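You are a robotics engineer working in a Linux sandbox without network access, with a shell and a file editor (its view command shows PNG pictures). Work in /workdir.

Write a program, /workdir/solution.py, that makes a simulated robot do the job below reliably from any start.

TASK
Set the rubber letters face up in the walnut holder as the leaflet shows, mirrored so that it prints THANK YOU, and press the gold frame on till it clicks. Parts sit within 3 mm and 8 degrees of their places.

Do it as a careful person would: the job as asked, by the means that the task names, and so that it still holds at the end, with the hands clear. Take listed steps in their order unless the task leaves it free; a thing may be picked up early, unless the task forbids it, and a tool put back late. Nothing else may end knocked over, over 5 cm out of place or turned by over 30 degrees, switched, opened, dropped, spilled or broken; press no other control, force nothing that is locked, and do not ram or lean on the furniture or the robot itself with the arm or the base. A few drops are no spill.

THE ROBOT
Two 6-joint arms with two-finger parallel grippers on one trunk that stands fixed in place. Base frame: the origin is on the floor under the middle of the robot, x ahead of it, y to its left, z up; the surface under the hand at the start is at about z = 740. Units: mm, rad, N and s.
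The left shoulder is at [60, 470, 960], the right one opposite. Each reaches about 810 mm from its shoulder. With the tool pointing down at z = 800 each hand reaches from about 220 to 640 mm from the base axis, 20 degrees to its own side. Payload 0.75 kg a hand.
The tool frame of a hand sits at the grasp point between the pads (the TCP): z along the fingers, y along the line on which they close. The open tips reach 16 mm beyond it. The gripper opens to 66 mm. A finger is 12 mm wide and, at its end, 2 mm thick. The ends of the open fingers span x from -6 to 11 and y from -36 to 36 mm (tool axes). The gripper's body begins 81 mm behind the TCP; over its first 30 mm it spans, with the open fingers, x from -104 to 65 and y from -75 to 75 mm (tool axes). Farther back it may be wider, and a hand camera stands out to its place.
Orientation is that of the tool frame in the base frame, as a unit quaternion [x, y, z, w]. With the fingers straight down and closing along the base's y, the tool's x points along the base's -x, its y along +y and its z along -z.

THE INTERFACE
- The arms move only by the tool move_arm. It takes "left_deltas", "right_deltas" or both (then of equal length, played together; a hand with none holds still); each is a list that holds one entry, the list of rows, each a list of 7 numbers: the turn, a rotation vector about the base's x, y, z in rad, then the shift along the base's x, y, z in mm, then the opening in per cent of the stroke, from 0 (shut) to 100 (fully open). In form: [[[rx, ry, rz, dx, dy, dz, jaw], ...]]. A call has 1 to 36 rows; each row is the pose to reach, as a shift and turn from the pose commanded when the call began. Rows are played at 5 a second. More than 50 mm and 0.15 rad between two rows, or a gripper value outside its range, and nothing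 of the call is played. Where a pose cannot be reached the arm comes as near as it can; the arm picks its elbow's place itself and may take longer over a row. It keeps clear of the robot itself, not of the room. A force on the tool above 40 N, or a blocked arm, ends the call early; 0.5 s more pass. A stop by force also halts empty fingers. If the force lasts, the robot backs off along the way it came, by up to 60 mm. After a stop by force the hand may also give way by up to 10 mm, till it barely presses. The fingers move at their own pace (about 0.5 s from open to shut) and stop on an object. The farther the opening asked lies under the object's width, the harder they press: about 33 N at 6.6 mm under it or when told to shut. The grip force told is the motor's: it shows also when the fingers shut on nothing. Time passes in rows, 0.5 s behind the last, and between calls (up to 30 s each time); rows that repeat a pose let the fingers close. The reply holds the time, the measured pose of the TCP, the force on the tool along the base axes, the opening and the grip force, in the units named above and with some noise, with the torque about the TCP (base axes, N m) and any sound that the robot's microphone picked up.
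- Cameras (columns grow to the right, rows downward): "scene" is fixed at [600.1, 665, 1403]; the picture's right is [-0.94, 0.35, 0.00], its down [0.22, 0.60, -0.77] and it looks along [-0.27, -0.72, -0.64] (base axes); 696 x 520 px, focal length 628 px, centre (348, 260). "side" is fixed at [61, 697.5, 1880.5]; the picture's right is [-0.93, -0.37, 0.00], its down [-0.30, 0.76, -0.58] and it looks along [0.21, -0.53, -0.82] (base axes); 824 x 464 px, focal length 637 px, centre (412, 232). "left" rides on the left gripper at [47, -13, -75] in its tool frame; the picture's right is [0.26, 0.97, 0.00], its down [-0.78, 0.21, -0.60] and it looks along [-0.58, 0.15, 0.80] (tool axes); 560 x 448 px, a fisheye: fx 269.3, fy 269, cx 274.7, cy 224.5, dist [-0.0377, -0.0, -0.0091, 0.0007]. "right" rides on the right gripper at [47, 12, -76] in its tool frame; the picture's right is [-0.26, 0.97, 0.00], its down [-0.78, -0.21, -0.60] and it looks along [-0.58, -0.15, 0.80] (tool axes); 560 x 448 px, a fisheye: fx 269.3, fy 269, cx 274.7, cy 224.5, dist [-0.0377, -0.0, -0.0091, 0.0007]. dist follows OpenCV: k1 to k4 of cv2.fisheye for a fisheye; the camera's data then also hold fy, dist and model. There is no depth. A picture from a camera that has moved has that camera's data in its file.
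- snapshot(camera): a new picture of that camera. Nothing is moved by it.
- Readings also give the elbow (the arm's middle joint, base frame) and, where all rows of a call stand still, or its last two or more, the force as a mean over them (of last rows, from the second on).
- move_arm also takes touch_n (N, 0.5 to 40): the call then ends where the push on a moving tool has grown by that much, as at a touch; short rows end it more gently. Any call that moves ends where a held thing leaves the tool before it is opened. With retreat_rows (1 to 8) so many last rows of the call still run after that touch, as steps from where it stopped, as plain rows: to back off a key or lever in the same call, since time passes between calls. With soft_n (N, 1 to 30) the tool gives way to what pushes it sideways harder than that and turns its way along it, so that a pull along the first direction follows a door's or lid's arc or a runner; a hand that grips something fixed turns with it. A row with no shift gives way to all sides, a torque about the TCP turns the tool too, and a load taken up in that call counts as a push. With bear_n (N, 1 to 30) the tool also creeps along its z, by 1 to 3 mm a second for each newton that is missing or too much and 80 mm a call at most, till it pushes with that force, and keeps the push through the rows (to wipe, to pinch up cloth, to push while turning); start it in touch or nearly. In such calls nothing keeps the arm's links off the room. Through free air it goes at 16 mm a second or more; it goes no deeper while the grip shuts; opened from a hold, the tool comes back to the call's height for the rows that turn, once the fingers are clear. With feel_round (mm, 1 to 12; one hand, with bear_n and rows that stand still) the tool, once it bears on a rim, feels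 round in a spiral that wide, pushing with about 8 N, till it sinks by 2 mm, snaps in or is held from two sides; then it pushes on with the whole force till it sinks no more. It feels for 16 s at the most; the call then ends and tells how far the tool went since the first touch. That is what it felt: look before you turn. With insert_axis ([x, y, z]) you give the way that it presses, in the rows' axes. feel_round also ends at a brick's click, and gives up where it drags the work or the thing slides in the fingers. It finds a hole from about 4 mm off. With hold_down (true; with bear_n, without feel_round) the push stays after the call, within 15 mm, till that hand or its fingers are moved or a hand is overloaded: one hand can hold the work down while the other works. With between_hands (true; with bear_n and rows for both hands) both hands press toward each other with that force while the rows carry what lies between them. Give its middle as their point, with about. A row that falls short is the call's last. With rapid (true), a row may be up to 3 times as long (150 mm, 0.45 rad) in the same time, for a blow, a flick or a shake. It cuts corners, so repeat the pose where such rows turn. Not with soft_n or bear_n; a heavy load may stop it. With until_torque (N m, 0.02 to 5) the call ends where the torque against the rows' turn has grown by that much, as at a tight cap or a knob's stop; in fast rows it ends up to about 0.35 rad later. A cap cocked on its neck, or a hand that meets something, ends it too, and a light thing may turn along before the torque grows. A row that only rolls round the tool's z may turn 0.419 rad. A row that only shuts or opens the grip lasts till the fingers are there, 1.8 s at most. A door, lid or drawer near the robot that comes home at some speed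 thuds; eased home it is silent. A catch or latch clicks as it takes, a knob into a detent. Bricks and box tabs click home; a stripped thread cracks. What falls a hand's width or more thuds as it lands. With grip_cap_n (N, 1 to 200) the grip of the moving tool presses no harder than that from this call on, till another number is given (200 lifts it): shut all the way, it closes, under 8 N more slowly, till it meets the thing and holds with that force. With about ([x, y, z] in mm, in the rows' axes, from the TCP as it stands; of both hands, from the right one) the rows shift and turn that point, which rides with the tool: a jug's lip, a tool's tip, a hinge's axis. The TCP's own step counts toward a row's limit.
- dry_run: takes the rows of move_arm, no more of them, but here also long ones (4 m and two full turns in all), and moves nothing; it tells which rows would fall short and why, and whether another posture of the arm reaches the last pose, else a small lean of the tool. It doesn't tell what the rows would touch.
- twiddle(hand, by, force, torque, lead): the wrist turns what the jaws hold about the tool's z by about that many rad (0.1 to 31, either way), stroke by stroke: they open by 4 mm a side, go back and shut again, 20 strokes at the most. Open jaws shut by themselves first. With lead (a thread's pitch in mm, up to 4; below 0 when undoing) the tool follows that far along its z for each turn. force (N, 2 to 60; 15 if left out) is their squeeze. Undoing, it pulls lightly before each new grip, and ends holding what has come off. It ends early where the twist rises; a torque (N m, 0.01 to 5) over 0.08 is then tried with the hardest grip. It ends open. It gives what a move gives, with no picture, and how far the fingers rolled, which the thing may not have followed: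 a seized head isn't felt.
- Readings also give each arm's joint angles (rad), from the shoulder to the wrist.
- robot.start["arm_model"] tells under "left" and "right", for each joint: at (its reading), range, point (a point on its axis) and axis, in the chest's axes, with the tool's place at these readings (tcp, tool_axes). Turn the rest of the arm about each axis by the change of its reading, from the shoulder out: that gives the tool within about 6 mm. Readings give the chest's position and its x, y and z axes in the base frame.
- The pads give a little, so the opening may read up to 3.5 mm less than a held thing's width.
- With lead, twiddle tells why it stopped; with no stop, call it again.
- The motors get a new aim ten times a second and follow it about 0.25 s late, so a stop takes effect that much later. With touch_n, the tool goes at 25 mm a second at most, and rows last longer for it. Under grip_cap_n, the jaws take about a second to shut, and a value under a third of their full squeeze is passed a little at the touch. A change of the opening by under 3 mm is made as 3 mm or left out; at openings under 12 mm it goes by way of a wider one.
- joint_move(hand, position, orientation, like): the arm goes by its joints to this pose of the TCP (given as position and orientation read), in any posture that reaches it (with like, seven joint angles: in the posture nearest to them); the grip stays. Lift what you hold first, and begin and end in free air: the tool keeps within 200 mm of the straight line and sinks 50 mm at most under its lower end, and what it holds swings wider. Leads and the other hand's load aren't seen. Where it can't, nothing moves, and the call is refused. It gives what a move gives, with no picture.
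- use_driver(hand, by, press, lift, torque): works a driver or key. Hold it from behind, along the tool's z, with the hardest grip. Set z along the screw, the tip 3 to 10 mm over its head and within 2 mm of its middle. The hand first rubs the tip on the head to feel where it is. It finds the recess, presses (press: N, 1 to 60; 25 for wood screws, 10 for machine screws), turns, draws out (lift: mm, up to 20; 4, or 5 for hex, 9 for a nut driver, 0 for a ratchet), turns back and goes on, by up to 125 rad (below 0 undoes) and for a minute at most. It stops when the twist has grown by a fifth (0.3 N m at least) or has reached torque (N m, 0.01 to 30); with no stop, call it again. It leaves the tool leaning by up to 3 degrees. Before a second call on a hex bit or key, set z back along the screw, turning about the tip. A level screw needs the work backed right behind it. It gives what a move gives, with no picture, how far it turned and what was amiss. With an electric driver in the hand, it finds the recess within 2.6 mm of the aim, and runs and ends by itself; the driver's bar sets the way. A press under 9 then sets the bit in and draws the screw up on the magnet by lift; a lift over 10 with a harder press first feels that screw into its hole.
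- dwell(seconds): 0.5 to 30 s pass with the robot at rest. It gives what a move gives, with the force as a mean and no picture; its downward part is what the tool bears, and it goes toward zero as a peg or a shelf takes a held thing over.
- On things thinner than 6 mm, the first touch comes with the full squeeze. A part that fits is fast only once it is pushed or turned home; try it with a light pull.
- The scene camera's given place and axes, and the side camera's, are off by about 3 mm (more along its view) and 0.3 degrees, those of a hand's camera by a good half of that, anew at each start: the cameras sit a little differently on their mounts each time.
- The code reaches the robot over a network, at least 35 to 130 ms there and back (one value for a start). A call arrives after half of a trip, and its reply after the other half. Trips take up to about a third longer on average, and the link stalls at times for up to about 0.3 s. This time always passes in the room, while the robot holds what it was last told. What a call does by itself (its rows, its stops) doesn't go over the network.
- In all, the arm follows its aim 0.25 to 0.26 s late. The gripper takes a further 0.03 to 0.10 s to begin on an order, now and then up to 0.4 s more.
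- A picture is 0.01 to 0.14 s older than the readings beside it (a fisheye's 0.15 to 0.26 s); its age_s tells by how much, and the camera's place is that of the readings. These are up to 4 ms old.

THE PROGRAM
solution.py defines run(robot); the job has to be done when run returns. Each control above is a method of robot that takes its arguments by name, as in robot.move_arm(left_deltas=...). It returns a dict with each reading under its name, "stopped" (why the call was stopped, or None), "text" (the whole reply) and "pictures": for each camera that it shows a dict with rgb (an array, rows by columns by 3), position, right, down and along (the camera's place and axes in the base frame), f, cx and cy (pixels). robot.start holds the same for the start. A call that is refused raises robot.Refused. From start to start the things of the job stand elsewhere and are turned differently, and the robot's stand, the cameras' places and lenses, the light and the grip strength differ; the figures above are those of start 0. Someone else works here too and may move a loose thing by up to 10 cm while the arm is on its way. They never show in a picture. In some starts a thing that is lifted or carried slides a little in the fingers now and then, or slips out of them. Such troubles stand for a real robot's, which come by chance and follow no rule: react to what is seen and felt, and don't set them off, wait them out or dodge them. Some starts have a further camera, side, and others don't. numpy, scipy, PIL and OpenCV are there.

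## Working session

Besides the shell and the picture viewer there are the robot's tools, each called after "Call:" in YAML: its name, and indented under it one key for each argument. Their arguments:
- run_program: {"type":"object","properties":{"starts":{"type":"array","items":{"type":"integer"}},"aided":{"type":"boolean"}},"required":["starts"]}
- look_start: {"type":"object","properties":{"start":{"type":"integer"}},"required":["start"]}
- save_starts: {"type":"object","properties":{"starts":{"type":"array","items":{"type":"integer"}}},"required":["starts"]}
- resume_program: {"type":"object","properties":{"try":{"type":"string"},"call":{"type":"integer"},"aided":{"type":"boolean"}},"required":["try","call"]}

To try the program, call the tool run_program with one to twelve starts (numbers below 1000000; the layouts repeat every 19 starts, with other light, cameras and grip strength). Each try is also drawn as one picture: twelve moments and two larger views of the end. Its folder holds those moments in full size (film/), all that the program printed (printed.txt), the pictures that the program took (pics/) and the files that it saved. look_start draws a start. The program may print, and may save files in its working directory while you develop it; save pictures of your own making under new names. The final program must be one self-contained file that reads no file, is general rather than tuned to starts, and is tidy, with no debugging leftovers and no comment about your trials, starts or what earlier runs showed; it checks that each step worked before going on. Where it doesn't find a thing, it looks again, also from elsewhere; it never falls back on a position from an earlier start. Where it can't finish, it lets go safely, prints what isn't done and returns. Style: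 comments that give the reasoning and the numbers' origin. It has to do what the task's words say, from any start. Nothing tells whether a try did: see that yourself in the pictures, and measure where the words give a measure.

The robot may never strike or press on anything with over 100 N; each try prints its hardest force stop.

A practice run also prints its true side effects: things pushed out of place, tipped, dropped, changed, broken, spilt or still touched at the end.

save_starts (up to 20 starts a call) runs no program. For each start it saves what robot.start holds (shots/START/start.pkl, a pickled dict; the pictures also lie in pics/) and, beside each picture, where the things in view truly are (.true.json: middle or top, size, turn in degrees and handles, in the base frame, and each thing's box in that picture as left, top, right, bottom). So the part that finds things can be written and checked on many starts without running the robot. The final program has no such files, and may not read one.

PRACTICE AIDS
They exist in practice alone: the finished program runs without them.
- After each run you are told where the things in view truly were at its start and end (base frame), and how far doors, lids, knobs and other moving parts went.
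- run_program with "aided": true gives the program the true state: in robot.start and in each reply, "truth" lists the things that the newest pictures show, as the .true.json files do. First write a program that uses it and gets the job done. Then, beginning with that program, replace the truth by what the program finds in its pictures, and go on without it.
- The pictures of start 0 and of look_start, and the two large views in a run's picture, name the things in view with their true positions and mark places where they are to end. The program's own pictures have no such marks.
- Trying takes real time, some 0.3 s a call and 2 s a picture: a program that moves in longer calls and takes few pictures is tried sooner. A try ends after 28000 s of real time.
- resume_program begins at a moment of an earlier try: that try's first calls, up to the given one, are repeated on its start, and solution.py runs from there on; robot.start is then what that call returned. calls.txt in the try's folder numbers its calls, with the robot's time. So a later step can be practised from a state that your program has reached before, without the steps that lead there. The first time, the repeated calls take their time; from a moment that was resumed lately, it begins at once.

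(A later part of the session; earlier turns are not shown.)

```bash
cd /workdir/dev && cat src/p1_geometry.py src/p2_fit.py
```

```text
"""Sets the rubber letters in the walnut holder and presses the gold frame on.

Lengths are in mm, angles in rad. Unless a name says otherwise, places are given in
the board's frame: its origin lies on the table under the middle of the holder, x
points away from the robot, y runs along the holder to the robot's left, z is up.
"""
import functools
import re

import cv2
import numpy as np
from scipy.spatial.transform import Rotation

DEG = np.pi / 180
UP = np.array([0., 0., 1.])
RNG = np.random.default_rng(0)

# Sizes of the kit, as measured on its parts.
TABLE_Z = 740.                      # in the base frame; the hands refine it by sight
BOARD = np.array([120., 270.])      # half sizes
BOARD_TOP = 10.
HOLDER = np.array([22., 112.])
HOLDER_TOP = 40.
POCKET = np.array([12.5, 9.5])
POCKET_DEPTH = 12.
PITCH = 23.
FRAME = np.array([25., 115.])
FRAME_HEIGHT = 14.
WINDOW = np.array([9.7, 102.])
SHEET = np.array([211., 292.])      # the leaflet's half width and its length
SHEET_LEAN = 30 * DEG


# ---------------------------------------------------------------- poses

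def rx(a):
    c, s = np.cos(a), np.sin(a)
    return np.array([[1, 0, 0], [0, c, -s], [0, s, c]])


def ry(a):
    c, s = np.cos(a), np.sin(a)
    return np.array([[c, 0, s], [0, 1, 0], [-s, 0, c]])


def rz(a):
    c, s = np.cos(a), np.sin(a)
    return np.array([[c, -s, 0], [s, c, 0], [0, 0, 1]])


def rot(vector):
    return cv2.Rodrigues(np.array(vector, float))[0]


def rotvec(R):
    return Rotation.from_matrix(R).as_rotvec()


def pose(R=None, p=(0, 0, 0)):
    T = np.eye(4)
    if R is not None:
        T[:3, :3] = R
    T[:3, 3] = p
    return T


def inv(T):
    return pose(T[:3, :3].T, -T[:3, :3].T @ T[:3, 3])


def apply(T, points):
    return np.asarray(points, float) @ T[:3, :3].T + T[:3, 3]


def shifted(T, shift):
    return pose(T[:3, :3], T[:3, 3] + shift)


def moved(T, step, pivot):
    """T after a step of six numbers: a shift, and a turn about the pivot."""
    R = rot(step[3:])
    return pose(R, pivot + step[:3] - R @ pivot) @ T


def step_between(start, end, pivot):
    """The step that `moved` needs to get from one pose to the other."""
    M = end @ inv(start)
    return np.r_[apply(M, pivot) - pivot, rotvec(M[:3, :3])]


def spread(shift, turn):
    """Covariance of a step from its standard deviations in mm and degrees."""
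    return np.diag(np.r_[np.ones(3) * shift, np.ones(3) * turn * DEG] ** 2)


def norm(v):
    return np.linalg.norm(v, axis=-1)


def unit(v):
    return v / (norm(v)[..., None] + 1e-12)


def angle(a, b):
    return np.arccos(np.clip(unit(a) @ unit(b), -1, 1))


def box(low, high, T=None):
    """A box as (pose of its middle, half sizes); its corners are given in frame T."""
    low, high = np.array(low, float), np.array(high, float)
    middle = pose(p=(low + high) / 2)
    return (middle if T is None else T @ middle), (high - low) / 2


def hidden(points, eye, boxes):
    """Which points lie behind one of the boxes, seen from the eye."""
    hit = np.zeros(len(points), bool)
    for T, half in boxes:
        start = (points - T[:3, 3]) @ T[:3, :3]
        way = (eye - points) @ T[:3, :3] + 1e-9
        a, b = (-half - start) / way, (half - start) / way
        hit |= (np.minimum(np.maximum(a, b).min(1), 1)
                > np.maximum(np.minimum(a, b).max(1), 0))
    return hit


def distances(points, boxes):
    """Signed distance of each point from the nearest of the boxes."""
    T, half = np.array([b[0] for b in boxes]), np.array([b[1] for b in boxes])
    d = np.abs((points - T[:, None, :3, 3]) @ T[:, :3, :3]) - half[:, None]
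    return (norm(np.maximum(d, 0)) + np.minimum(d.max(-1), 0)).min(0)
# ---------------------------------------------------------------- pictures

# Edges are judged on the logarithm of the colour, so that the light cancels out.
# BRIGHT parts the walnut from what is round it, WARM (red over blue) the board from
# the table, GOLD (green over blue) the frame from the board. ANY takes a change of
# colour in either sense, for the pale blocks, which stand before all of these, and
# PALE the border of what has their colour: coarser, but not misled by grain or shadow.
BRIGHT, WARM, GOLD, ANY, PALE = range(5)
FEATURES = np.array([[1 / 3, 1 / 3, 1 / 3], [1, 0, -1], [0, 1, -1]], np.float32)
CONTRAST = np.array([0.25, 0.25, 0.35, 0.10, 0.4], np.float32)    # that of a clear edge


def sample(image, uv):
    """Bilinear values of an image at any array of pixel places; zero outside it."""
    flat = uv.reshape(-1, 2).astype(np.float32)
    grid = np.r_[flat, np.zeros((1024 - len(flat) % 1024, 2), np.float32)]
    values = cv2.remap(image, grid.reshape(-1, 1024, 2), None, cv2.INTER_LINEAR)
    return values.reshape(len(grid), -1)[:len(flat)].reshape(uv.shape[:-1] + image.shape[2:])


def blur(image, sigma):
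    return cv2.GaussianBlur(image, (0, 0), sigma)


def ramp(values, zero, one):
    return np.clip((values - zero) / (one - zero), 0, 1)


def slopes(image):
    return cv2.Sobel(image, -1, 1, 0) / 8, cv2.Sobel(image, -1, 0, 1) / 8


class Lens:
    """Maps between points in a camera's frame and its pixels."""

    def __init__(self, picture):
        self.f = np.array([picture["f"], picture.get("fy", picture["f"])])
        self.centre = np.array([picture["cx"], picture["cy"]])
        self.dist = picture.get("dist")
        self.size = np.array(picture["rgb"].shape[1::-1])

    def stretch(self, theta):
        t, k = theta * theta, self.dist
        return 1 + t * (k[0] + t * (k[1] + t * (k[2] + t * k[3])))

    def pixels(self, X):
        if self.dist is None:
            return X[..., :2] / np.maximum(X[..., 2:], 1) * self.f + self.centre
        r = np.hypot(X[..., 0], X[..., 1]) + 1e-9
        theta = np.minimum(np.arctan2(r, X[..., 2]), 1.5)
        return X[..., :2] * (theta * self.stretch(theta) / r)[..., None] * self.f + self.centre

    def rays(self, uv):
        x = (np.asarray(uv, float) - self.centre) / self.f
        if self.dist is None:
            return unit(np.concatenate([x, np.ones_like(x[..., :1])], -1))
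        r = theta = norm(x)
        for _ in range(8):
            theta = r / self.stretch(theta)
        return np.concatenate([unit(x) * np.sin(theta)[..., None], np.cos(theta)[..., None]], -1)

    def frame_mask(self):
        """The pixels that show the room: a fisheye's picture is a disc."""
        mask = np.zeros(self.size[::-1], np.float32)
        mask[3:-3, 3:-3] = 1
        if self.dist is not None:
            v, u = np.indices(mask.shape)
            mask[np.hypot(u - self.centre[0], v - self.centre[1]) > self.size[0] / 2 - 9] = 0
        return mask


def camera_pose(picture):
    axes = np.array([picture["right"], picture["down"], picture["along"]]).T
    return pose(Rotation.from_matrix(axes).as_matrix(), picture["position"])


def beyond_board(points):
    return (np.abs(points[..., :2]) - BOARD).max(-1)


class View:
    """A picture, the pose T of its camera, and a mask of the pixels that count."""

    def __init__(self, picture, T):
        self.lens = Lens(picture)
        self.T = T
        self.rgb = picture["rgb"].astype(np.float32)
        self.log = np.log(self.rgb + 10)        # the 10 keeps the grain of black down
        self.mask = self.lens.frame_mask()
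        self.placed = False         # whether the board in it has confirmed T
        self.fields = {}

    @property
    def eye(self):
        return self.T[:3, 3]

    def project(self, points):
        return self.lens.pixels((points - self.eye) @ self.T[:3, :3])

    def sees(self, points):
        return sample(self.mask, self.project(points)) > 0.99

    def on_plane(self, uv, z):
        rays = self.lens.rays(uv) @ self.T[:3, :3].T
        return self.eye + rays * ((z - self.eye[2]) / np.minimum(rays[..., 2], -1e-3))[..., None]

    def pale(self):
        """How much each pixel has a block's colour. In red over blue, the blocks lie 0.2
        to 0.6 of the way from table to board; a glaring one outshines the table."""
        colour = blur(self.log, 0.8) @ np.float32([FEATURES[WARM], [1, -1, 0], FEATURES[BRIGHT]]).T
        points = grid(np.arange(-170, 140, 8.), np.arange(-310, 295, 8.), [BOARD_TOP / 2])
        points = points[self.sees(points)]
        values = sample(colour, self.project(points))
        board, table = (values[beyond_board(points) * side > 6] for side in (-1, 1))
        apart = np.array([0.58, 0.22, -0.2])    # board less table, if one is out of view
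        board = np.median(board if len(board) > 12 else np.r_[board, table + apart], 0)
        table = np.median(table, 0) if len(table) > 12 else board - apart
        warm, red, bright = np.moveaxis(colour - table, -1, 0)
        warm, red = warm / max((board - table)[0], 0.2), red / max((board - table)[1], 0.1)
        # Well off the board the floor may show. It is as warm as a block, but redder.
        pixels = np.indices(self.lens.size // 8).T * 8 + 3.5
        floor = ramp(beyond_board(self.on_plane(pixels, 0)), 20, 30)
        floor = cv2.resize(floor, tuple(self.lens.size)) * ramp(red, 0.35, 0.55)
        return np.float32(np.maximum(ramp(warm, 0.08, 0.17), ramp(bright, 0.1, 0.2))
                          * ramp(warm, 0.76, 0.6) * (1 - floor))

    def field(self, kind, sigma):
        """Edge vectors of one kind, about 1 long on a clear edge, spread over sigma
        pixels. For ANY the angle is doubled, so that the sense drops out."""
        if (kind, 0) not in self.fields:
            if kind == ANY:
                gx, gy = slopes(blur(self.log, 0.7))
                a, b = (gx * gx - gy * gy).mean(2), 2 * (gx * gy).mean(2)
                size = np.sqrt(np.hypot(a, b))
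            else:
                a, b = slopes(blur(-self.pale if kind == PALE else self.log @ FEATURES[kind], 1.0))
                size = np.hypot(a, b)
            size = (size * 3.5 / CONTRAST[kind]) ** 2       # an edge is 3.5 pixels wide
            scale = size / (1 + size) * self.mask / (np.hypot(a, b) + 1e-9)
            self.fields[kind, 0] = np.dstack([a * scale, b * scale])
        if (kind, sigma) not in self.fields:
            spread_out = blur(self.fields[kind, 0], sigma)
            self.fields[kind, sigma] = spread_out * np.float32(np.hypot(1, sigma / 1.8))
        return self.fields[kind, sigma]


# ---------------------------------------------------------------- fitting outlines

# An outline is an array with a row for each sample along a thing's edges: the point,
# the edge's direction, the side on which the feature is higher, its kind, a weight.
POINT, ALONG, SIDE, KIND, WEIGHT = slice(0, 3), slice(3, 6), slice(6, 9), 9, 10


def edge(a, b, side, kind, gap, weight=1., trim=1.2):
    """Samples about `gap` apart from a to b, kept `trim` away from the corners."""
    a, b = np.array(a, float), np.array(b, float)
    length = norm(b - a)
    count = max(1, round((length - 2 * trim) / gap))
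    s = trim + (np.arange(count) + 0.5) / count * (length - 2 * trim)
    along = (b - a) / length
    return np.c_[a + s[:, None] * along, np.tile(np.r_[along, side, kind, weight], (count, 1))]


def box_outline(low, high, eye, kind, sense, gap, foot=1., crease=0.):
    """The silhouette of a box; sense is 1 where the feature is higher outside. Its
    foot edges, and the creases under its lit top, get weights of their own."""
    ends = np.array([low, high], float)
    rows = []
    for axis in range(3):
        i, j = (axis + 1) % 3, (axis + 2) % 3
        for a, b in ((0, 0), (0, 1), (1, 0), (1, 1)):
            start, out = ends[0].copy(), np.zeros(3)
            start[i], start[j], out[i], out[j] = ends[a, i], ends[b, j], 2 * a - 1, 2 * b - 1
            end = start.copy()
            end[axis] = high[axis]
            facing = (eye - start) * out > 0
            if facing[i] != facing[j]:
                rows.append(edge(start, end, out * sense, kind, gap,
                                 foot if out[2] < 0 else 1.))
            elif facing[i] and crease and out[2] > 0:
                rows.append(edge(start, end, UP - out, BRIGHT, gap, crease))
    return np.concatenate(rows)


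def linearise(view, outline, T, pivot):
    """Pixels, their normals, their derivatives by a step of T, and pixels per mm."""
    points = apply(T, outline[:, POINT])
    uv = view.project(points)
    J = np.stack([view.project(points + d * 0.01) - uv for d in np.eye(3)], -1) / 0.01
    along = np.einsum("nij,nj->ni", J, outline[:, ALONG] @ T[:3, :3].T)
    side = np.einsum("nij,nj->ni", J, outline[:, SIDE] @ T[:3, :3].T)
    normal = unit(np.c_[along[:, 1], -along[:, 0]])
    normal *= np.where((normal * side).sum(1) < 0, -1, 1)[:, None]
    return uv, normal, np.concatenate([J, np.cross((points - pivot)[:, None], J)], -1), norm(along)


def response(view, uv, normal, kind, sigma):
    """How well the picture's edges agree with samples of one kind, from 0 to 1."""
    if kind == ANY:
        x, y = normal[..., 0], normal[..., 1]
        normal = np.stack([x * x - y * y, 2 * x * y], -1)
    return np.maximum((sample(view.field(kind, sigma), uv) * normal).sum(-1), 0)


def search(view, outline_at, start, pivot, cov, sigmas=(8, 5, 3, 2), count=600):
    """The pose near `start` whose outline best meets the picture's edges: random
    steps drawn from cov, the best of which are bred on ever sharper edges."""
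    info = np.linalg.inv(cov)
    steps, T = np.zeros((1, 6)), start
    for level, sigma in enumerate(sigmas):
        outline = outline_at(T, view.eye)
        uv, normal, J, scale = linearise(view, outline, T, pivot)
        near = np.flatnonzero((np.abs(uv - view.lens.size / 2) < view.lens.size / 2 + 15).all(1))
        if len(near) < 8:
            return T
        near = RNG.permutation(near)[:300]
        outline, uv, normal, J = outline[near], uv[near], normal[near], J[near]
        weight = outline[:, WEIGHT] * np.minimum(scale[near], 1)
        here = step_between(start, T, pivot)
        across = np.einsum("ni,nij->nj", normal, J)
        metric = across.T @ across / len(across)
        for turn, reach in enumerate((0.8, 0.8, 0.4)):
            if level == turn == 0:
                new = RNG.multivariate_normal(np.zeros(6), cov, 5 * count)
            else:
                jitter = np.linalg.inv(2 * info + metric / (sigma * reach) ** 2)
                new = (steps[RNG.integers(len(steps), size=count)]
                       + RNG.normal(size=(count, 6)) @ np.linalg.cholesky(jitter).T)
            steps = np.r_[steps, new]
            score = -0.5 * np.einsum("ni,ij,nj->n", steps, info, steps)
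            for kind in np.unique(outline[:, KIND]).astype(int):
                i = outline[:, KIND] == kind
                shift = ((steps - here) @ J[i].reshape(-1, 6).T).reshape(len(steps), -1, 2)
                score += response(view, uv[i] + shift, normal[i], kind, sigma) @ weight[i]
            steps = steps[np.argsort(-score)[:20]]
        T = moved(start, steps[0], pivot)
    return T


def agreement(view, outline, R, places, sigma):
    """For each place, the weight of the outline, turned by R, that meets an edge there."""
    points = (outline[:, POINT] @ R.T) + places[:, None]
    uv = view.project(points)
    along = view.project(points + outline[:, ALONG] @ R.T) - uv
    side = view.project(points + outline[:, SIDE] @ R.T) - uv
    normal = unit(along[..., ::-1] * [1, -1])
    normal *= np.sign((normal * side).sum(-1))[..., None]
    weight = outline[:, WEIGHT] * np.minimum(norm(along), 1)
    kinds = outline[:, KIND]
    return sum((response(view, uv[:, kinds == kind], normal[:, kinds == kind], int(kind), sigma)
                * weight[:, kinds == kind]).sum(1) for kind in np.unique(kinds))


def grid(*axes):
    return np.stack(np.meshgrid(*axes, indexing="ij"), -1).reshape(-1, len(axes))


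def sweep(views, outline, places, yaws, sigma, count=4):
    """The level poses, of all these, at which an outline fits best: at most one for
    each yaw, the best first."""
    best = []
    for yaw in yaws:
        score = sum(agreement(view, outline, rz(yaw), places, sigma) for view in views)
        best.append((score.max(), pose(rz(yaw), places[score.argmax()])))
    return [T for _, T in sorted(best, key=lambda pair: -pair[0])[:count]]


def find_edges(view, uv, normal, kinds, reach):
    """Offset along each normal to the nearest fitting edge, and its clarity (0 to 1)."""
    t = np.arange(-reach - 1.5, reach + 1.6, 0.5)
    along = np.c_[-normal[:, 1], normal[:, 0]]
    profile = sum(sample(view.rgb, (uv + s * along)[:, None] + t[:, None] * normal[:, None])
                  for s in (-1.2, 0, 1.2)) / 3
    log = np.log(profile + 10)
    change = log[:, 4:] - log[:, :-4]
    signed = np.einsum("ntc,nc->nt", change, FEATURES[np.minimum(kinds, GOLD)])
    signed = np.where((kinds == ANY)[:, None], norm(change) / 3 ** 0.5, signed)
    clarity = np.tanh(1.5 * signed / CONTRAST[kinds][:, None])
    # The blur mixes plain colours, not logarithms: the edge lies at their steepest.
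    steep, t = norm(profile[:, 4:] - profile[:, :-4]), t[2:-2]
    peak = (steep[:, 1:-1] >= steep[:, :-2]) & (steep[:, 1:-1] > steep[:, 2:])
    merit = np.where(peak, (clarity * np.exp(-0.5 * (t / reach) ** 2))[:, 1:-1], -1)
    rows, best = np.arange(len(uv)), merit.argmax(1) + 1
    a, b, c = (steep[rows, best + k] for k in (-1, 0, 1))
    good = merit.max(1) > 0.15
    offset = np.where(good, t[best] + 0.25 * (a - c) / np.minimum(a - 2 * b + c, -1e-6), 0)
    good &= sample(view.mask, uv + normal * offset[:, None]) > 0.99
    return offset, np.where(good, clarity[rows, best], 0)


class Fit:
    """A fitted pose T; `info` is what the pictures tell about a step from it, `seen`
    the weight of the outline in view and `share` the part of that found there."""

    def __init__(self, T, info, seen, share):
        self.T, self.info, self.seen, self.share = T, info, seen, share


def refine(views, outline_at, T, start, pivot, cov, reaches=(4, 3, 2, 2)):
    """Robust least squares from T on edges found to a fraction of a pixel, with a
    prior of covariance cov about `start`."""
    prior = np.linalg.inv(cov)
    for reach in reaches:
        parts = []
        for view in views:
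            outline = outline_at(T, view.eye)
            outline = outline[view.sees(apply(T, outline[:, POINT]))]
            if len(outline):
                uv, normal, J, scale = linearise(view, outline, T, pivot)
                offset, clarity = find_edges(view, uv, normal, outline[:, KIND].astype(int), reach)
                parts.append(np.c_[np.einsum("ni,nij->nj", normal, J), offset, clarity,
                                   outline[:, WEIGHT] * np.minimum(scale, 1)])
        if not parts:
            return Fit(T, np.zeros((6, 6)), 0., 0.)
        rows = np.concatenate(parts)
        A, (offset, clarity, weight) = rows[:, :6], rows[:, 6:].T
        pull, step = prior @ step_between(start, T, pivot), np.zeros(6)
        for _ in range(5):
            agree = clarity / (1 + ((offset - A @ step) / (0.4 * reach)) ** 2) ** 2
            weighted = A.T * (agree * weight)
            step = np.linalg.solve(weighted @ A + prior, weighted @ offset - pull)
        T = moved(T, step, pivot)
    return Fit(T, weighted @ A, weight.sum(), agree @ weight / (weight.sum() + 1e-9))


def fit_outline(view, outline_at, start, pivot, cov, sigmas=(8, 5, 3, 2), count=300):
    T = search(view, outline_at, start, pivot, cov, sigmas, count)
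    return refine([view], outline_at, T, start, pivot, cov)
```

```bash
cd /workdir/dev && cat src/p3_hand.py src/p4_arm.py
```

```text
# ---------------------------------------------------------------- the hand's shape

STROKE = 66.
# Corners of a finger in the tool frame, with y counted outward from half the opening,
# as triangulated in the hand cameras' pictures: its blade, and its root.
BLADE = np.array([[-0.1, -1, 13.6], [9.7, -0.9, 13.7], [8.6, 1.5, 15.7], [0, 1.5, 15.7],
                  [-22.3, 5.1, -49], [20, 6, -39], [18, 19.3, -29.2], [-20, 20, -35]])
ROOT = np.array([[20, 6, -39], [18, 19.3, -29.2], [-22.3, 5.1, -49], [28, 6, -47],
                 [28, 26, -47], [24, 27, -72], [21, 5, -72], [-28, 5, -72]])
PAD = np.array([4., 0., 10.])       # the middle of the fingers' last 10 mm, where they grip
# Rail, housing, camera and wrist: they fill the span that the robot's data give.
BODY = (([-30, -75, -111], [30, 75, -72]), ([-112, -26, -140], [-30, 26, -81]),
        ([30, -28, -111], [65, 28, -68]), ([-38, -38, -235], [38, 38, -111]))


def finger(corners, width, side):
    return (corners + [0, width / 2, 0]) * [1, side, 1]


def lines(corners, pairs, count):
    return np.concatenate([np.linspace(corners[i], corners[j], count) for i, j in pairs])


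def finger_outline(width):
    """The three edges of each finger that always stand against the room."""
    rows = []
    for side in (-1, 1):
        p = finger(BLADE, width, side)
        rows += [edge(p[0], p[4], [-1, -side, 0], BRIGHT, 1.5),
                 edge(p[0], p[1], [0, -side, 1], BRIGHT, 0.7),
                 edge(p[2], p[6], [1, side, 0], BRIGHT, 1.5)]
    return np.concatenate(rows)


def mask_hull(view, points, margin):
    """Takes what the points cover, and a margin in pixels, out of the view's mask."""
    hull = cv2.convexHull(np.round(view.project(points) * 8).astype(np.int32))
    cv2.fillConvexPoly(view.mask, hull, 0, shift=3)
    cv2.polylines(view.mask, [hull], True, 0, 2 * margin, shift=3)


def mask_fingers(view, tool, width):
    pairs = [(i, j) for i in range(8) for j in range(i)]
    for side in (-1, 1):
        for part in (BLADE, ROOT):
            mask_hull(view, apply(tool, lines(finger(part, width, side), pairs, 5)), 4)
    view.mask[-45:] = 0             # the gripper's body


@functools.lru_cache(None)
def hand_spheres(width):
    """The hand as balls (x, y, z, radius) that include the room it should be given:
    little at the fingertips, which are guided by sight, 7 mm round the body."""
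    balls = []
    for side in (-1, 1):
        blade = lines(finger(BLADE, width, side), ((0, 4), (1, 5), (2, 6), (3, 7)), 9)
        balls.append(np.c_[blade, 1 + (16 - blade[:, 2]) / 16])
        balls.append(np.c_[finger(ROOT, width, side), np.full(len(ROOT), 7)])
    for low, high in BODY:
        axes = [np.linspace(a + 9, b - 9, int(np.ceil((b - a - 18) / 24)) + 1)
                for a, b in zip(low, high)]
        middles = grid(*axes)
        balls.append(np.c_[middles, np.full(len(middles), 19)])
    return np.concatenate(balls)


def clearance(tool, width, solids, load=np.zeros((0, 4))):
    """The least gap between the solids and the hand with its load, beyond their room."""
    balls = np.r_[hand_spheres(round(width)), load]
    return (distances(apply(tool, balls[:, :3]), solids) - balls[:, 3]).min()


# ---------------------------------------------------------------- the arm's kinematics

# The links and joint ranges of robot.start["arm_model"], in one sense for both arms.
SHOULDER = {"left": np.array([60., 470, 960]), "right": np.array([60., -470, 960])}
SENSE = {"left": np.array([-1, 1, 1, -1, 1, -1]), "right": np.ones(6)}
UPPER_ARM, FOREARM, WRIST_TO_TCP = np.array([59.6, 0, 300]), 300., 199.7
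# The ranges are cut to keep the elbow bent (straight at 0.2) and the wrist unflipped.
LOWEST = np.array([-2.9, -1.6, 0.5, -1.5, 0.3, -2.95])
HIGHEST = np.array([2.9, 1.15, 2.75, 1.5, 2.1, 2.95])
# The robot keeps these points of its hand out of a bar across its front, which ends at
# x = 200 and z = 860 of the base frame; both are fitted to what dry_run refuses.
GUARDED = np.concatenate([np.linspace([0, 17 * y, 16], [16 * x, 58 * y, -91], 8)
                          for x in (-1, 1) for y in (-1, 1)]
                         + [grid([-32, 38], [-17, 17], [-64, -94]), [[-95, 0, -118]]])


def chain(hand, q):
    """The tool's pose in the base frame, and a point and the axis of each joint."""
    waist = rz(q[0])
    upper = waist @ ry(q[1])
    fore = upper @ ry(q[2])
    wrist = fore @ rz(q[3]) @ ry(q[4])
    shoulder = SHOULDER[hand]
    elbow = shoulder + upper @ UPPER_ARM
    centre = elbow + fore[:, 2] * FOREARM
    return (pose(wrist @ rz(q[5]), centre + wrist[:, 2] * WRIST_TO_TCP),
            np.array([shoulder, shoulder, elbow, centre, centre, centre]),
            np.array([UP, waist[:, 1], waist[:, 1], fore[:, 2], wrist[:, 1], wrist[:, 2]]))


def joints_for(hand, T):
    """The elbow-up joint angles for a tool pose; too far off, the arm comes out straight."""
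    centre = T[:3, 3] - T[:3, 2] * WRIST_TO_TCP - SHOULDER[hand]
    upper, offset = norm(UPPER_ARM), np.arctan2(UPPER_ARM[0], UPPER_ARM[2])
    bend = np.arccos(np.clip((centre @ centre - upper ** 2 - FOREARM ** 2)
                             / (2 * upper * FOREARM), -1, 1))
    waist = np.arctan2(centre[1], centre[0])
    shoulder = (np.arctan2(np.hypot(*centre[:2]), centre[2]) - offset
                - np.arctan2(FOREARM * np.sin(bend), upper + FOREARM * np.cos(bend)))
    M = (rz(waist) @ ry(shoulder + bend + offset)).T @ T[:3, :3]
    return np.array([waist, shoulder, bend + offset, np.arctan2(M[1, 2], M[0, 2]),
                     np.arccos(np.clip(M[2, 2], -1, 1)), np.arctan2(M[2, 1], -M[2, 0])])


def meets_bar(hand, q):
    points = apply(chain(hand, q)[0], GUARDED)
    return ((points[:, 0] < 200) & (points[:, 2] < 860)).any()


def jacobian(points, axes, pivot):
    return np.r_[np.cross(axes, pivot - points).T, axes.T]


def gravity(hand, q):
    """Torque of the arm's weight on each joint in N m, from rough masses of the links."""
    tool, points, axes = chain(hand, q)
    torque = np.zeros(6)
    for kg, middle, joints in ((0.8, (points[1] + points[2]) / 2, 2),
                               (0.7, (points[2] + points[3]) / 2, 3),
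                               (1.0, points[3] + 80 * tool[:3, 2], 6)):
        torque[:joints] -= kg * 9.81e-3 * jacobian(points, axes, middle)[2, :joints]
    return torque
# ---------------------------------------------------------------- the arms

# What stands between the readings and the true hand, with its likely size: an offset
# in each joint (the tool is 2 to 6 degrees off), sag per N m in four of them, a shift
# of the base against the board, and what the fingers leave unknown of the camera's seat.
ERROR_MEAN = np.r_[np.zeros(6), np.array([-0.15, -0.05, 0, 0]) * DEG, np.zeros(9)]
ERROR_SIZE = np.r_[np.array([1.5, 0.8, 1, 3.5, 2.2, 3.5, 0.1, 0.2, 0.3, 0.1]) * DEG,
                   5, 5, 2, 1, 1, 1, np.full(3, 0.2 * DEG)]
UNMODELLED = spread(0.6, 0.15)      # the scatter of pictures about that model
YIELD = np.array([0, 2.9, 2.2, 5, 1.6, 0]) / 1000      # of each joint, in rad per N m


def lag(hand, q):
    """How far the joints rest beyond their aims, when going up and when going down:
    they droop under their load and trail by their friction. From the readings, in mrad."""
    load = gravity(hand, q)
    droop = np.array([0, 2.7, -1.8, 0, 0.3, 0]) + 1000 * YIELD * load
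    friction = np.array([2.3, 8 + 1.73 * load[1], 6.7, 2, 3.5, 3.2])
    return (droop - friction) / 1000, (droop + friction) / 1000


class Trouble(Exception):
    """A step did not go as planned; the job looks again and goes on from there."""


def snapshot(robot, camera):
    return robot.snapshot(camera=camera)["pictures"][camera]


class Arm:
    """One arm. It learns from its camera where its hand truly is, and aims its
    joints beyond their goals by their friction, so that they come to rest on them."""

    def __init__(self, robot, hand, base):
        self.robot, self.hand, self.base = robot, hand, base
        self.errors, self.error_cov = ERROR_MEAN.copy(), np.diag(ERROR_SIZE ** 2)
        self.sightings = []
        self.rest = np.zeros(6)         # the step that the last picture added to the model
        self.aim = None
        self.jaw = STROKE
        self.clicks = 0                 # how many this arm's moves have caused
        self.read(robot.start)
        if self.width < STROKE - 2:
            self.set_jaw(STROKE)
        self.mount = self.find_mount(snapshot(robot, hand))

    # ------------------------------------------------------------ where the hand is

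    def read(self, reply):
        """Takes in a reply. The joint angles come rounded, so the pose refines them."""
        hand = self.hand
        self.reply, self.width = reply, reply[hand + "_width"]
        self.clicks += bool(re.search("heard.*(snap|click)", reply["text"]))
        told = pose(Rotation.from_quat(reply[hand + "_orientation"]).as_matrix(),
                    reply[hand + "_position"])
        q = np.delete(reply[hand + "_joint angles"], 2) * SENSE[hand]
        T, points, axes = chain(hand, q)
        weight = np.r_[14, 14, 14, 1400, 1400, 1400]       # one over each reading's noise
        A = jacobian(points, axes, T[:3, 3]) * weight[:, None]
        miss = step_between(T, told, T[:3, 3]) * weight
        self.q = q + np.linalg.solve(A.T @ A + 1000 ** 2 * np.eye(6), A.T @ miss)

    def find_mount(self, picture):
        """The camera's pose in the tool frame, set right by the fingers that it sees."""
        given = inv(chain(self.hand, self.q)[0]) @ camera_pose(picture)
        view, outline, cov = View(picture, given), finger_outline(self.width), spread(1.6, 0.2)
        fits = [fit_outline(view, lambda T, eye: outline, np.eye(4), view.eye, cov, (5, 3, 2))
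                for _ in range(3)]
        return inv(max(fits, key=lambda fit: fit.share).T) @ given

    def model(self, q):
        """The tool's pose at the readings q, and its derivative by the errors."""
        errors, load = self.errors, gravity(self.hand, q)
        T, points, axes = chain(self.hand, q + errors[:6] + np.r_[0, errors[6:10], 0] * load)
        J = jacobian(points, axes, T[:3, 3])
        J = np.c_[J, J[:, 1:5] * load[1:5], np.eye(6, 3), np.kron(np.eye(2), T[:3, :3])]
        T = self.base @ shifted(T, errors[10:13]) @ pose(rot(errors[16:]), errors[13:16])
        return T, np.kron(np.eye(2), self.base[:3, :3]) @ J

    @property
    def tool(self):
        T = self.model(self.q)[0]
        return moved(T, self.rest, T[:3, 3])

    def joints(self, tool):
        """The readings at which the tool truly has this pose."""
        errors = self.errors
        T = moved(tool, -self.rest, tool[:3, 3])
        T = inv(self.base) @ T @ inv(pose(rot(errors[16:]), errors[13:16]))
        q = joints_for(self.hand, shifted(T, -errors[10:13])) - errors[:6]
        return q - np.r_[0, errors[6:10], 0] * gravity(self.hand, q)

    def reaches(self, tool, spare=0.):
        q = self.joints(tool)
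        return ((q > LOWEST + spare) & (q < HIGHEST - spare)).all() and not meets_bar(self.hand, q)

    def doubt(self):
        """Covariance of the tool's pose, about the TCP."""
        J = self.model(self.q)[1]
        return J @ self.error_cov @ J.T + 2 * UNMODELLED

    def learn(self, tool, info):
        """Adds a sighting of the tool's true pose and fits the errors to all of them
        anew, robustly, so that a picture that was misread does no lasting harm."""
        self.sightings.append((self.q, tool, np.linalg.solve(np.eye(6) + info @ UNMODELLED, info)))
        for turn in range(4 if len(self.sightings) < 8 else 2):
            H = np.diag(ERROR_SIZE ** -2)
            pull = H @ (ERROR_MEAN - self.errors)
            for q, seen, weight in self.sightings:
                T, J = self.model(q)
                miss = step_between(T, seen, T[:3, 3])
                if len(self.sightings) >= 8 or turn > 1:
                    weight = weight / (1 + miss @ weight @ miss / 12)
                H, pull = H + J.T @ weight @ J, pull + J.T @ weight @ miss
            self.error_cov = np.linalg.inv(H)
            self.errors = self.errors + self.error_cov @ pull
        self.correct(tool)

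    def correct(self, tool):
        """Takes this as the tool's true pose, for the moves up to the next picture."""
        T = self.model(self.q)[0]
        self.rest = step_between(T, tool, T[:3, 3])

    def view(self):
        """A picture from the hand's camera, placed by the model, with the fingers masked."""
        view = View(snapshot(self.robot, self.hand), self.tool @ self.mount)
        mask_fingers(view, self.tool, self.width)
        return view

    # ------------------------------------------------------------ moving

    def rebase(self):
        """Rows count from the last command, which is unknown at the start and after a
        stop. A joint move to where the hand already is makes it known."""
        aim = self.q - lag(self.hand, self.q)[1]
        T = chain(self.hand, aim)[0]
        try:
            self.read(self.robot.joint_move(
                hand=self.hand, position=T[:3, 3].tolist(),
                orientation=Rotation.from_matrix(T[:3, :3]).as_quat().tolist(),
                like=list(self.reply[self.hand + "_joint angles"])))
            self.aim = aim
        except self.robot.Refused:
            self.aim = self.q           # a stop leaves the command at the measured pose

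    def send(self, aims, **options):
        """Plays the joints' aims as rows, 36 to a call unless it would turn by over pi."""
        while aims:
            start, rows = chain(self.hand, self.aim)[0], []
            for aim in aims[:36]:
                step = step_between(start, chain(self.hand, aim)[0], start[:3, 3])
                rows.append([*step[3:].tolist(), *step[:3].tolist(), 100 * self.jaw / STROKE])
                if norm(step[3:]) > 2.8:
                    break
            self.read(self.robot.move_arm(**{self.hand + "_deltas": [rows]}, **options))
            self.aim, aims = aim, aims[len(rows):]
            if self.reply["stopped"] or "short" in self.reply["text"]:
                self.aim = None
                raise Trouble(f"the {self.hand} arm was stopped "
                              f"({self.reply['stopped'] or 'a row fell short'})")

    def play(self, goals, hold=1):
        """Leads the readings through the goals, a row each, and holds the last for so
        many rows. A joint that is not to move keeps its aim."""
        if self.aim is None:
            self.rebase()
        aims, last, way = [self.aim], self.q, np.zeros(6, int)
        for goal in goals:
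            going = np.abs(goal - last) > 4e-4
            way = np.where(going, np.sign(goal - last), way)
            last = np.where(going, goal, last)
            aim = np.where(going, goal - np.where(way > 0, *lag(self.hand, goal)), aims[-1])
            step = step_between(*(chain(self.hand, q)[0] for q in (aims[-1], aim)),
                                chain(self.hand, aim)[0][:3, 3])
            rows = int(max(norm(step[:3]) / 45, norm(step[3:]) / 0.14)) + 1   # a row's limits
            aims += list(np.linspace(aims[-1], aim, rows + 1)[1:])
        self.send(aims[1:] + aims[-1:] * hold)

    def travel(self, corners, pace=28.):
        """Moves by straight lines in the joints, at most `pace` mm a row, easing in and
        out. A turn counts by the way of the hand's farthest part, 230 mm off."""
        length = [0.]
        for a, b in zip(corners, corners[1:]):
            T, points, axes = chain(self.hand, (a + b) / 2)
            step = jacobian(points, axes, T[:3, 3]) @ (b - a)
            length.append(length[-1] + max(norm(step[:3]), 230 * norm(step[3:]), 1e-3))
        rows = int(1.25 * length[-1] / pace) + 1
        speed = np.minimum(np.minimum(np.arange(rows), np.arange(rows)[::-1]) + 1, 3)
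        along = np.cumsum(speed) / speed.sum() * length[-1]
        self.play(np.array([np.interp(along, length, q) for q in corners.T]).T)

    def line(self, tool, pace=15.):
        """Moves the tool along a straight line."""
        start = self.tool
        step = step_between(start, tool, start[:3, 3])
        parts = int(max(norm(step[:3]) / 15, norm(step[3:]) / 0.1)) + 1
        tools = [moved(start, step * (k + 1) / parts, start[:3, 3]) for k in range(parts)]
        self.travel(np.array([self.q] + [self.joints(T) for T in tools]), pace)

    def wrist_turn(self, point, shift, yaw=0.):
        """The turn of the wrist alone that shifts a point of the tool sideways. The wrist
        has the least friction, and 1 mm costs it only 0.3 degrees of lean."""
        T, points, axes = chain(self.hand, self.q + self.errors[:6])
        J = jacobian(points, axes, apply(T, point))[:, 3:]
        wanted = np.r_[self.base[:3, :3].T @ [*shift[:2], 0], 0, 0, yaw]
        weight = np.array([1, 1, 0.1, 10, 10, 100])     # height and lean count little
        turn = np.linalg.lstsq(J * weight[:, None], wanted * weight, rcond=None)[0]
        return np.r_[0, 0, 0, turn]

    def trim(self, point, tool, length=0.):
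        """By the wrist, brings a point of the tool over its place at this tool pose to
        0.25 mm, and as well the end of a load of this length. Such small turns fall
        about 0.25 mm short."""
        for _ in range(3):
            miss = step_between(self.tool, tool, apply(self.tool, point))
            if max(norm(miss[:2]), abs(miss[5]) * length) < 0.25:
                break
            shift = miss[:2] + 0.25 * unit(miss[:2])
            self.play([self.q + self.wrist_turn(point, shift, miss[5] * bool(length))], hold=0)

    def push(self, point, newtons):
        """Bears down with a point of the tool that touches, then eases off. Each joint is
        aimed past its place by what it yields to that force, so the point stays put."""
        T, points, axes = chain(self.hand, self.q)
        torque = -newtons * jacobian(points, axes, apply(T, point))[2] / 1000
        shares = [*np.linspace(0, 1, 7)[1:], 1, 1, 1, 1, 0.5, 0]
        self.send([self.aim + share * YIELD * torque for share in shares])

    def set_jaw(self, width):
        """Opens or shuts the fingers and waits until they are at rest."""
        if self.aim is None:
            self.rebase()
        self.jaw = width
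        for _ in range(4):
            before = self.width
            self.send([self.aim] * 2)
            if abs(self.width - width) < 1.5 or abs(self.width - before) < 0.4:
                break
```

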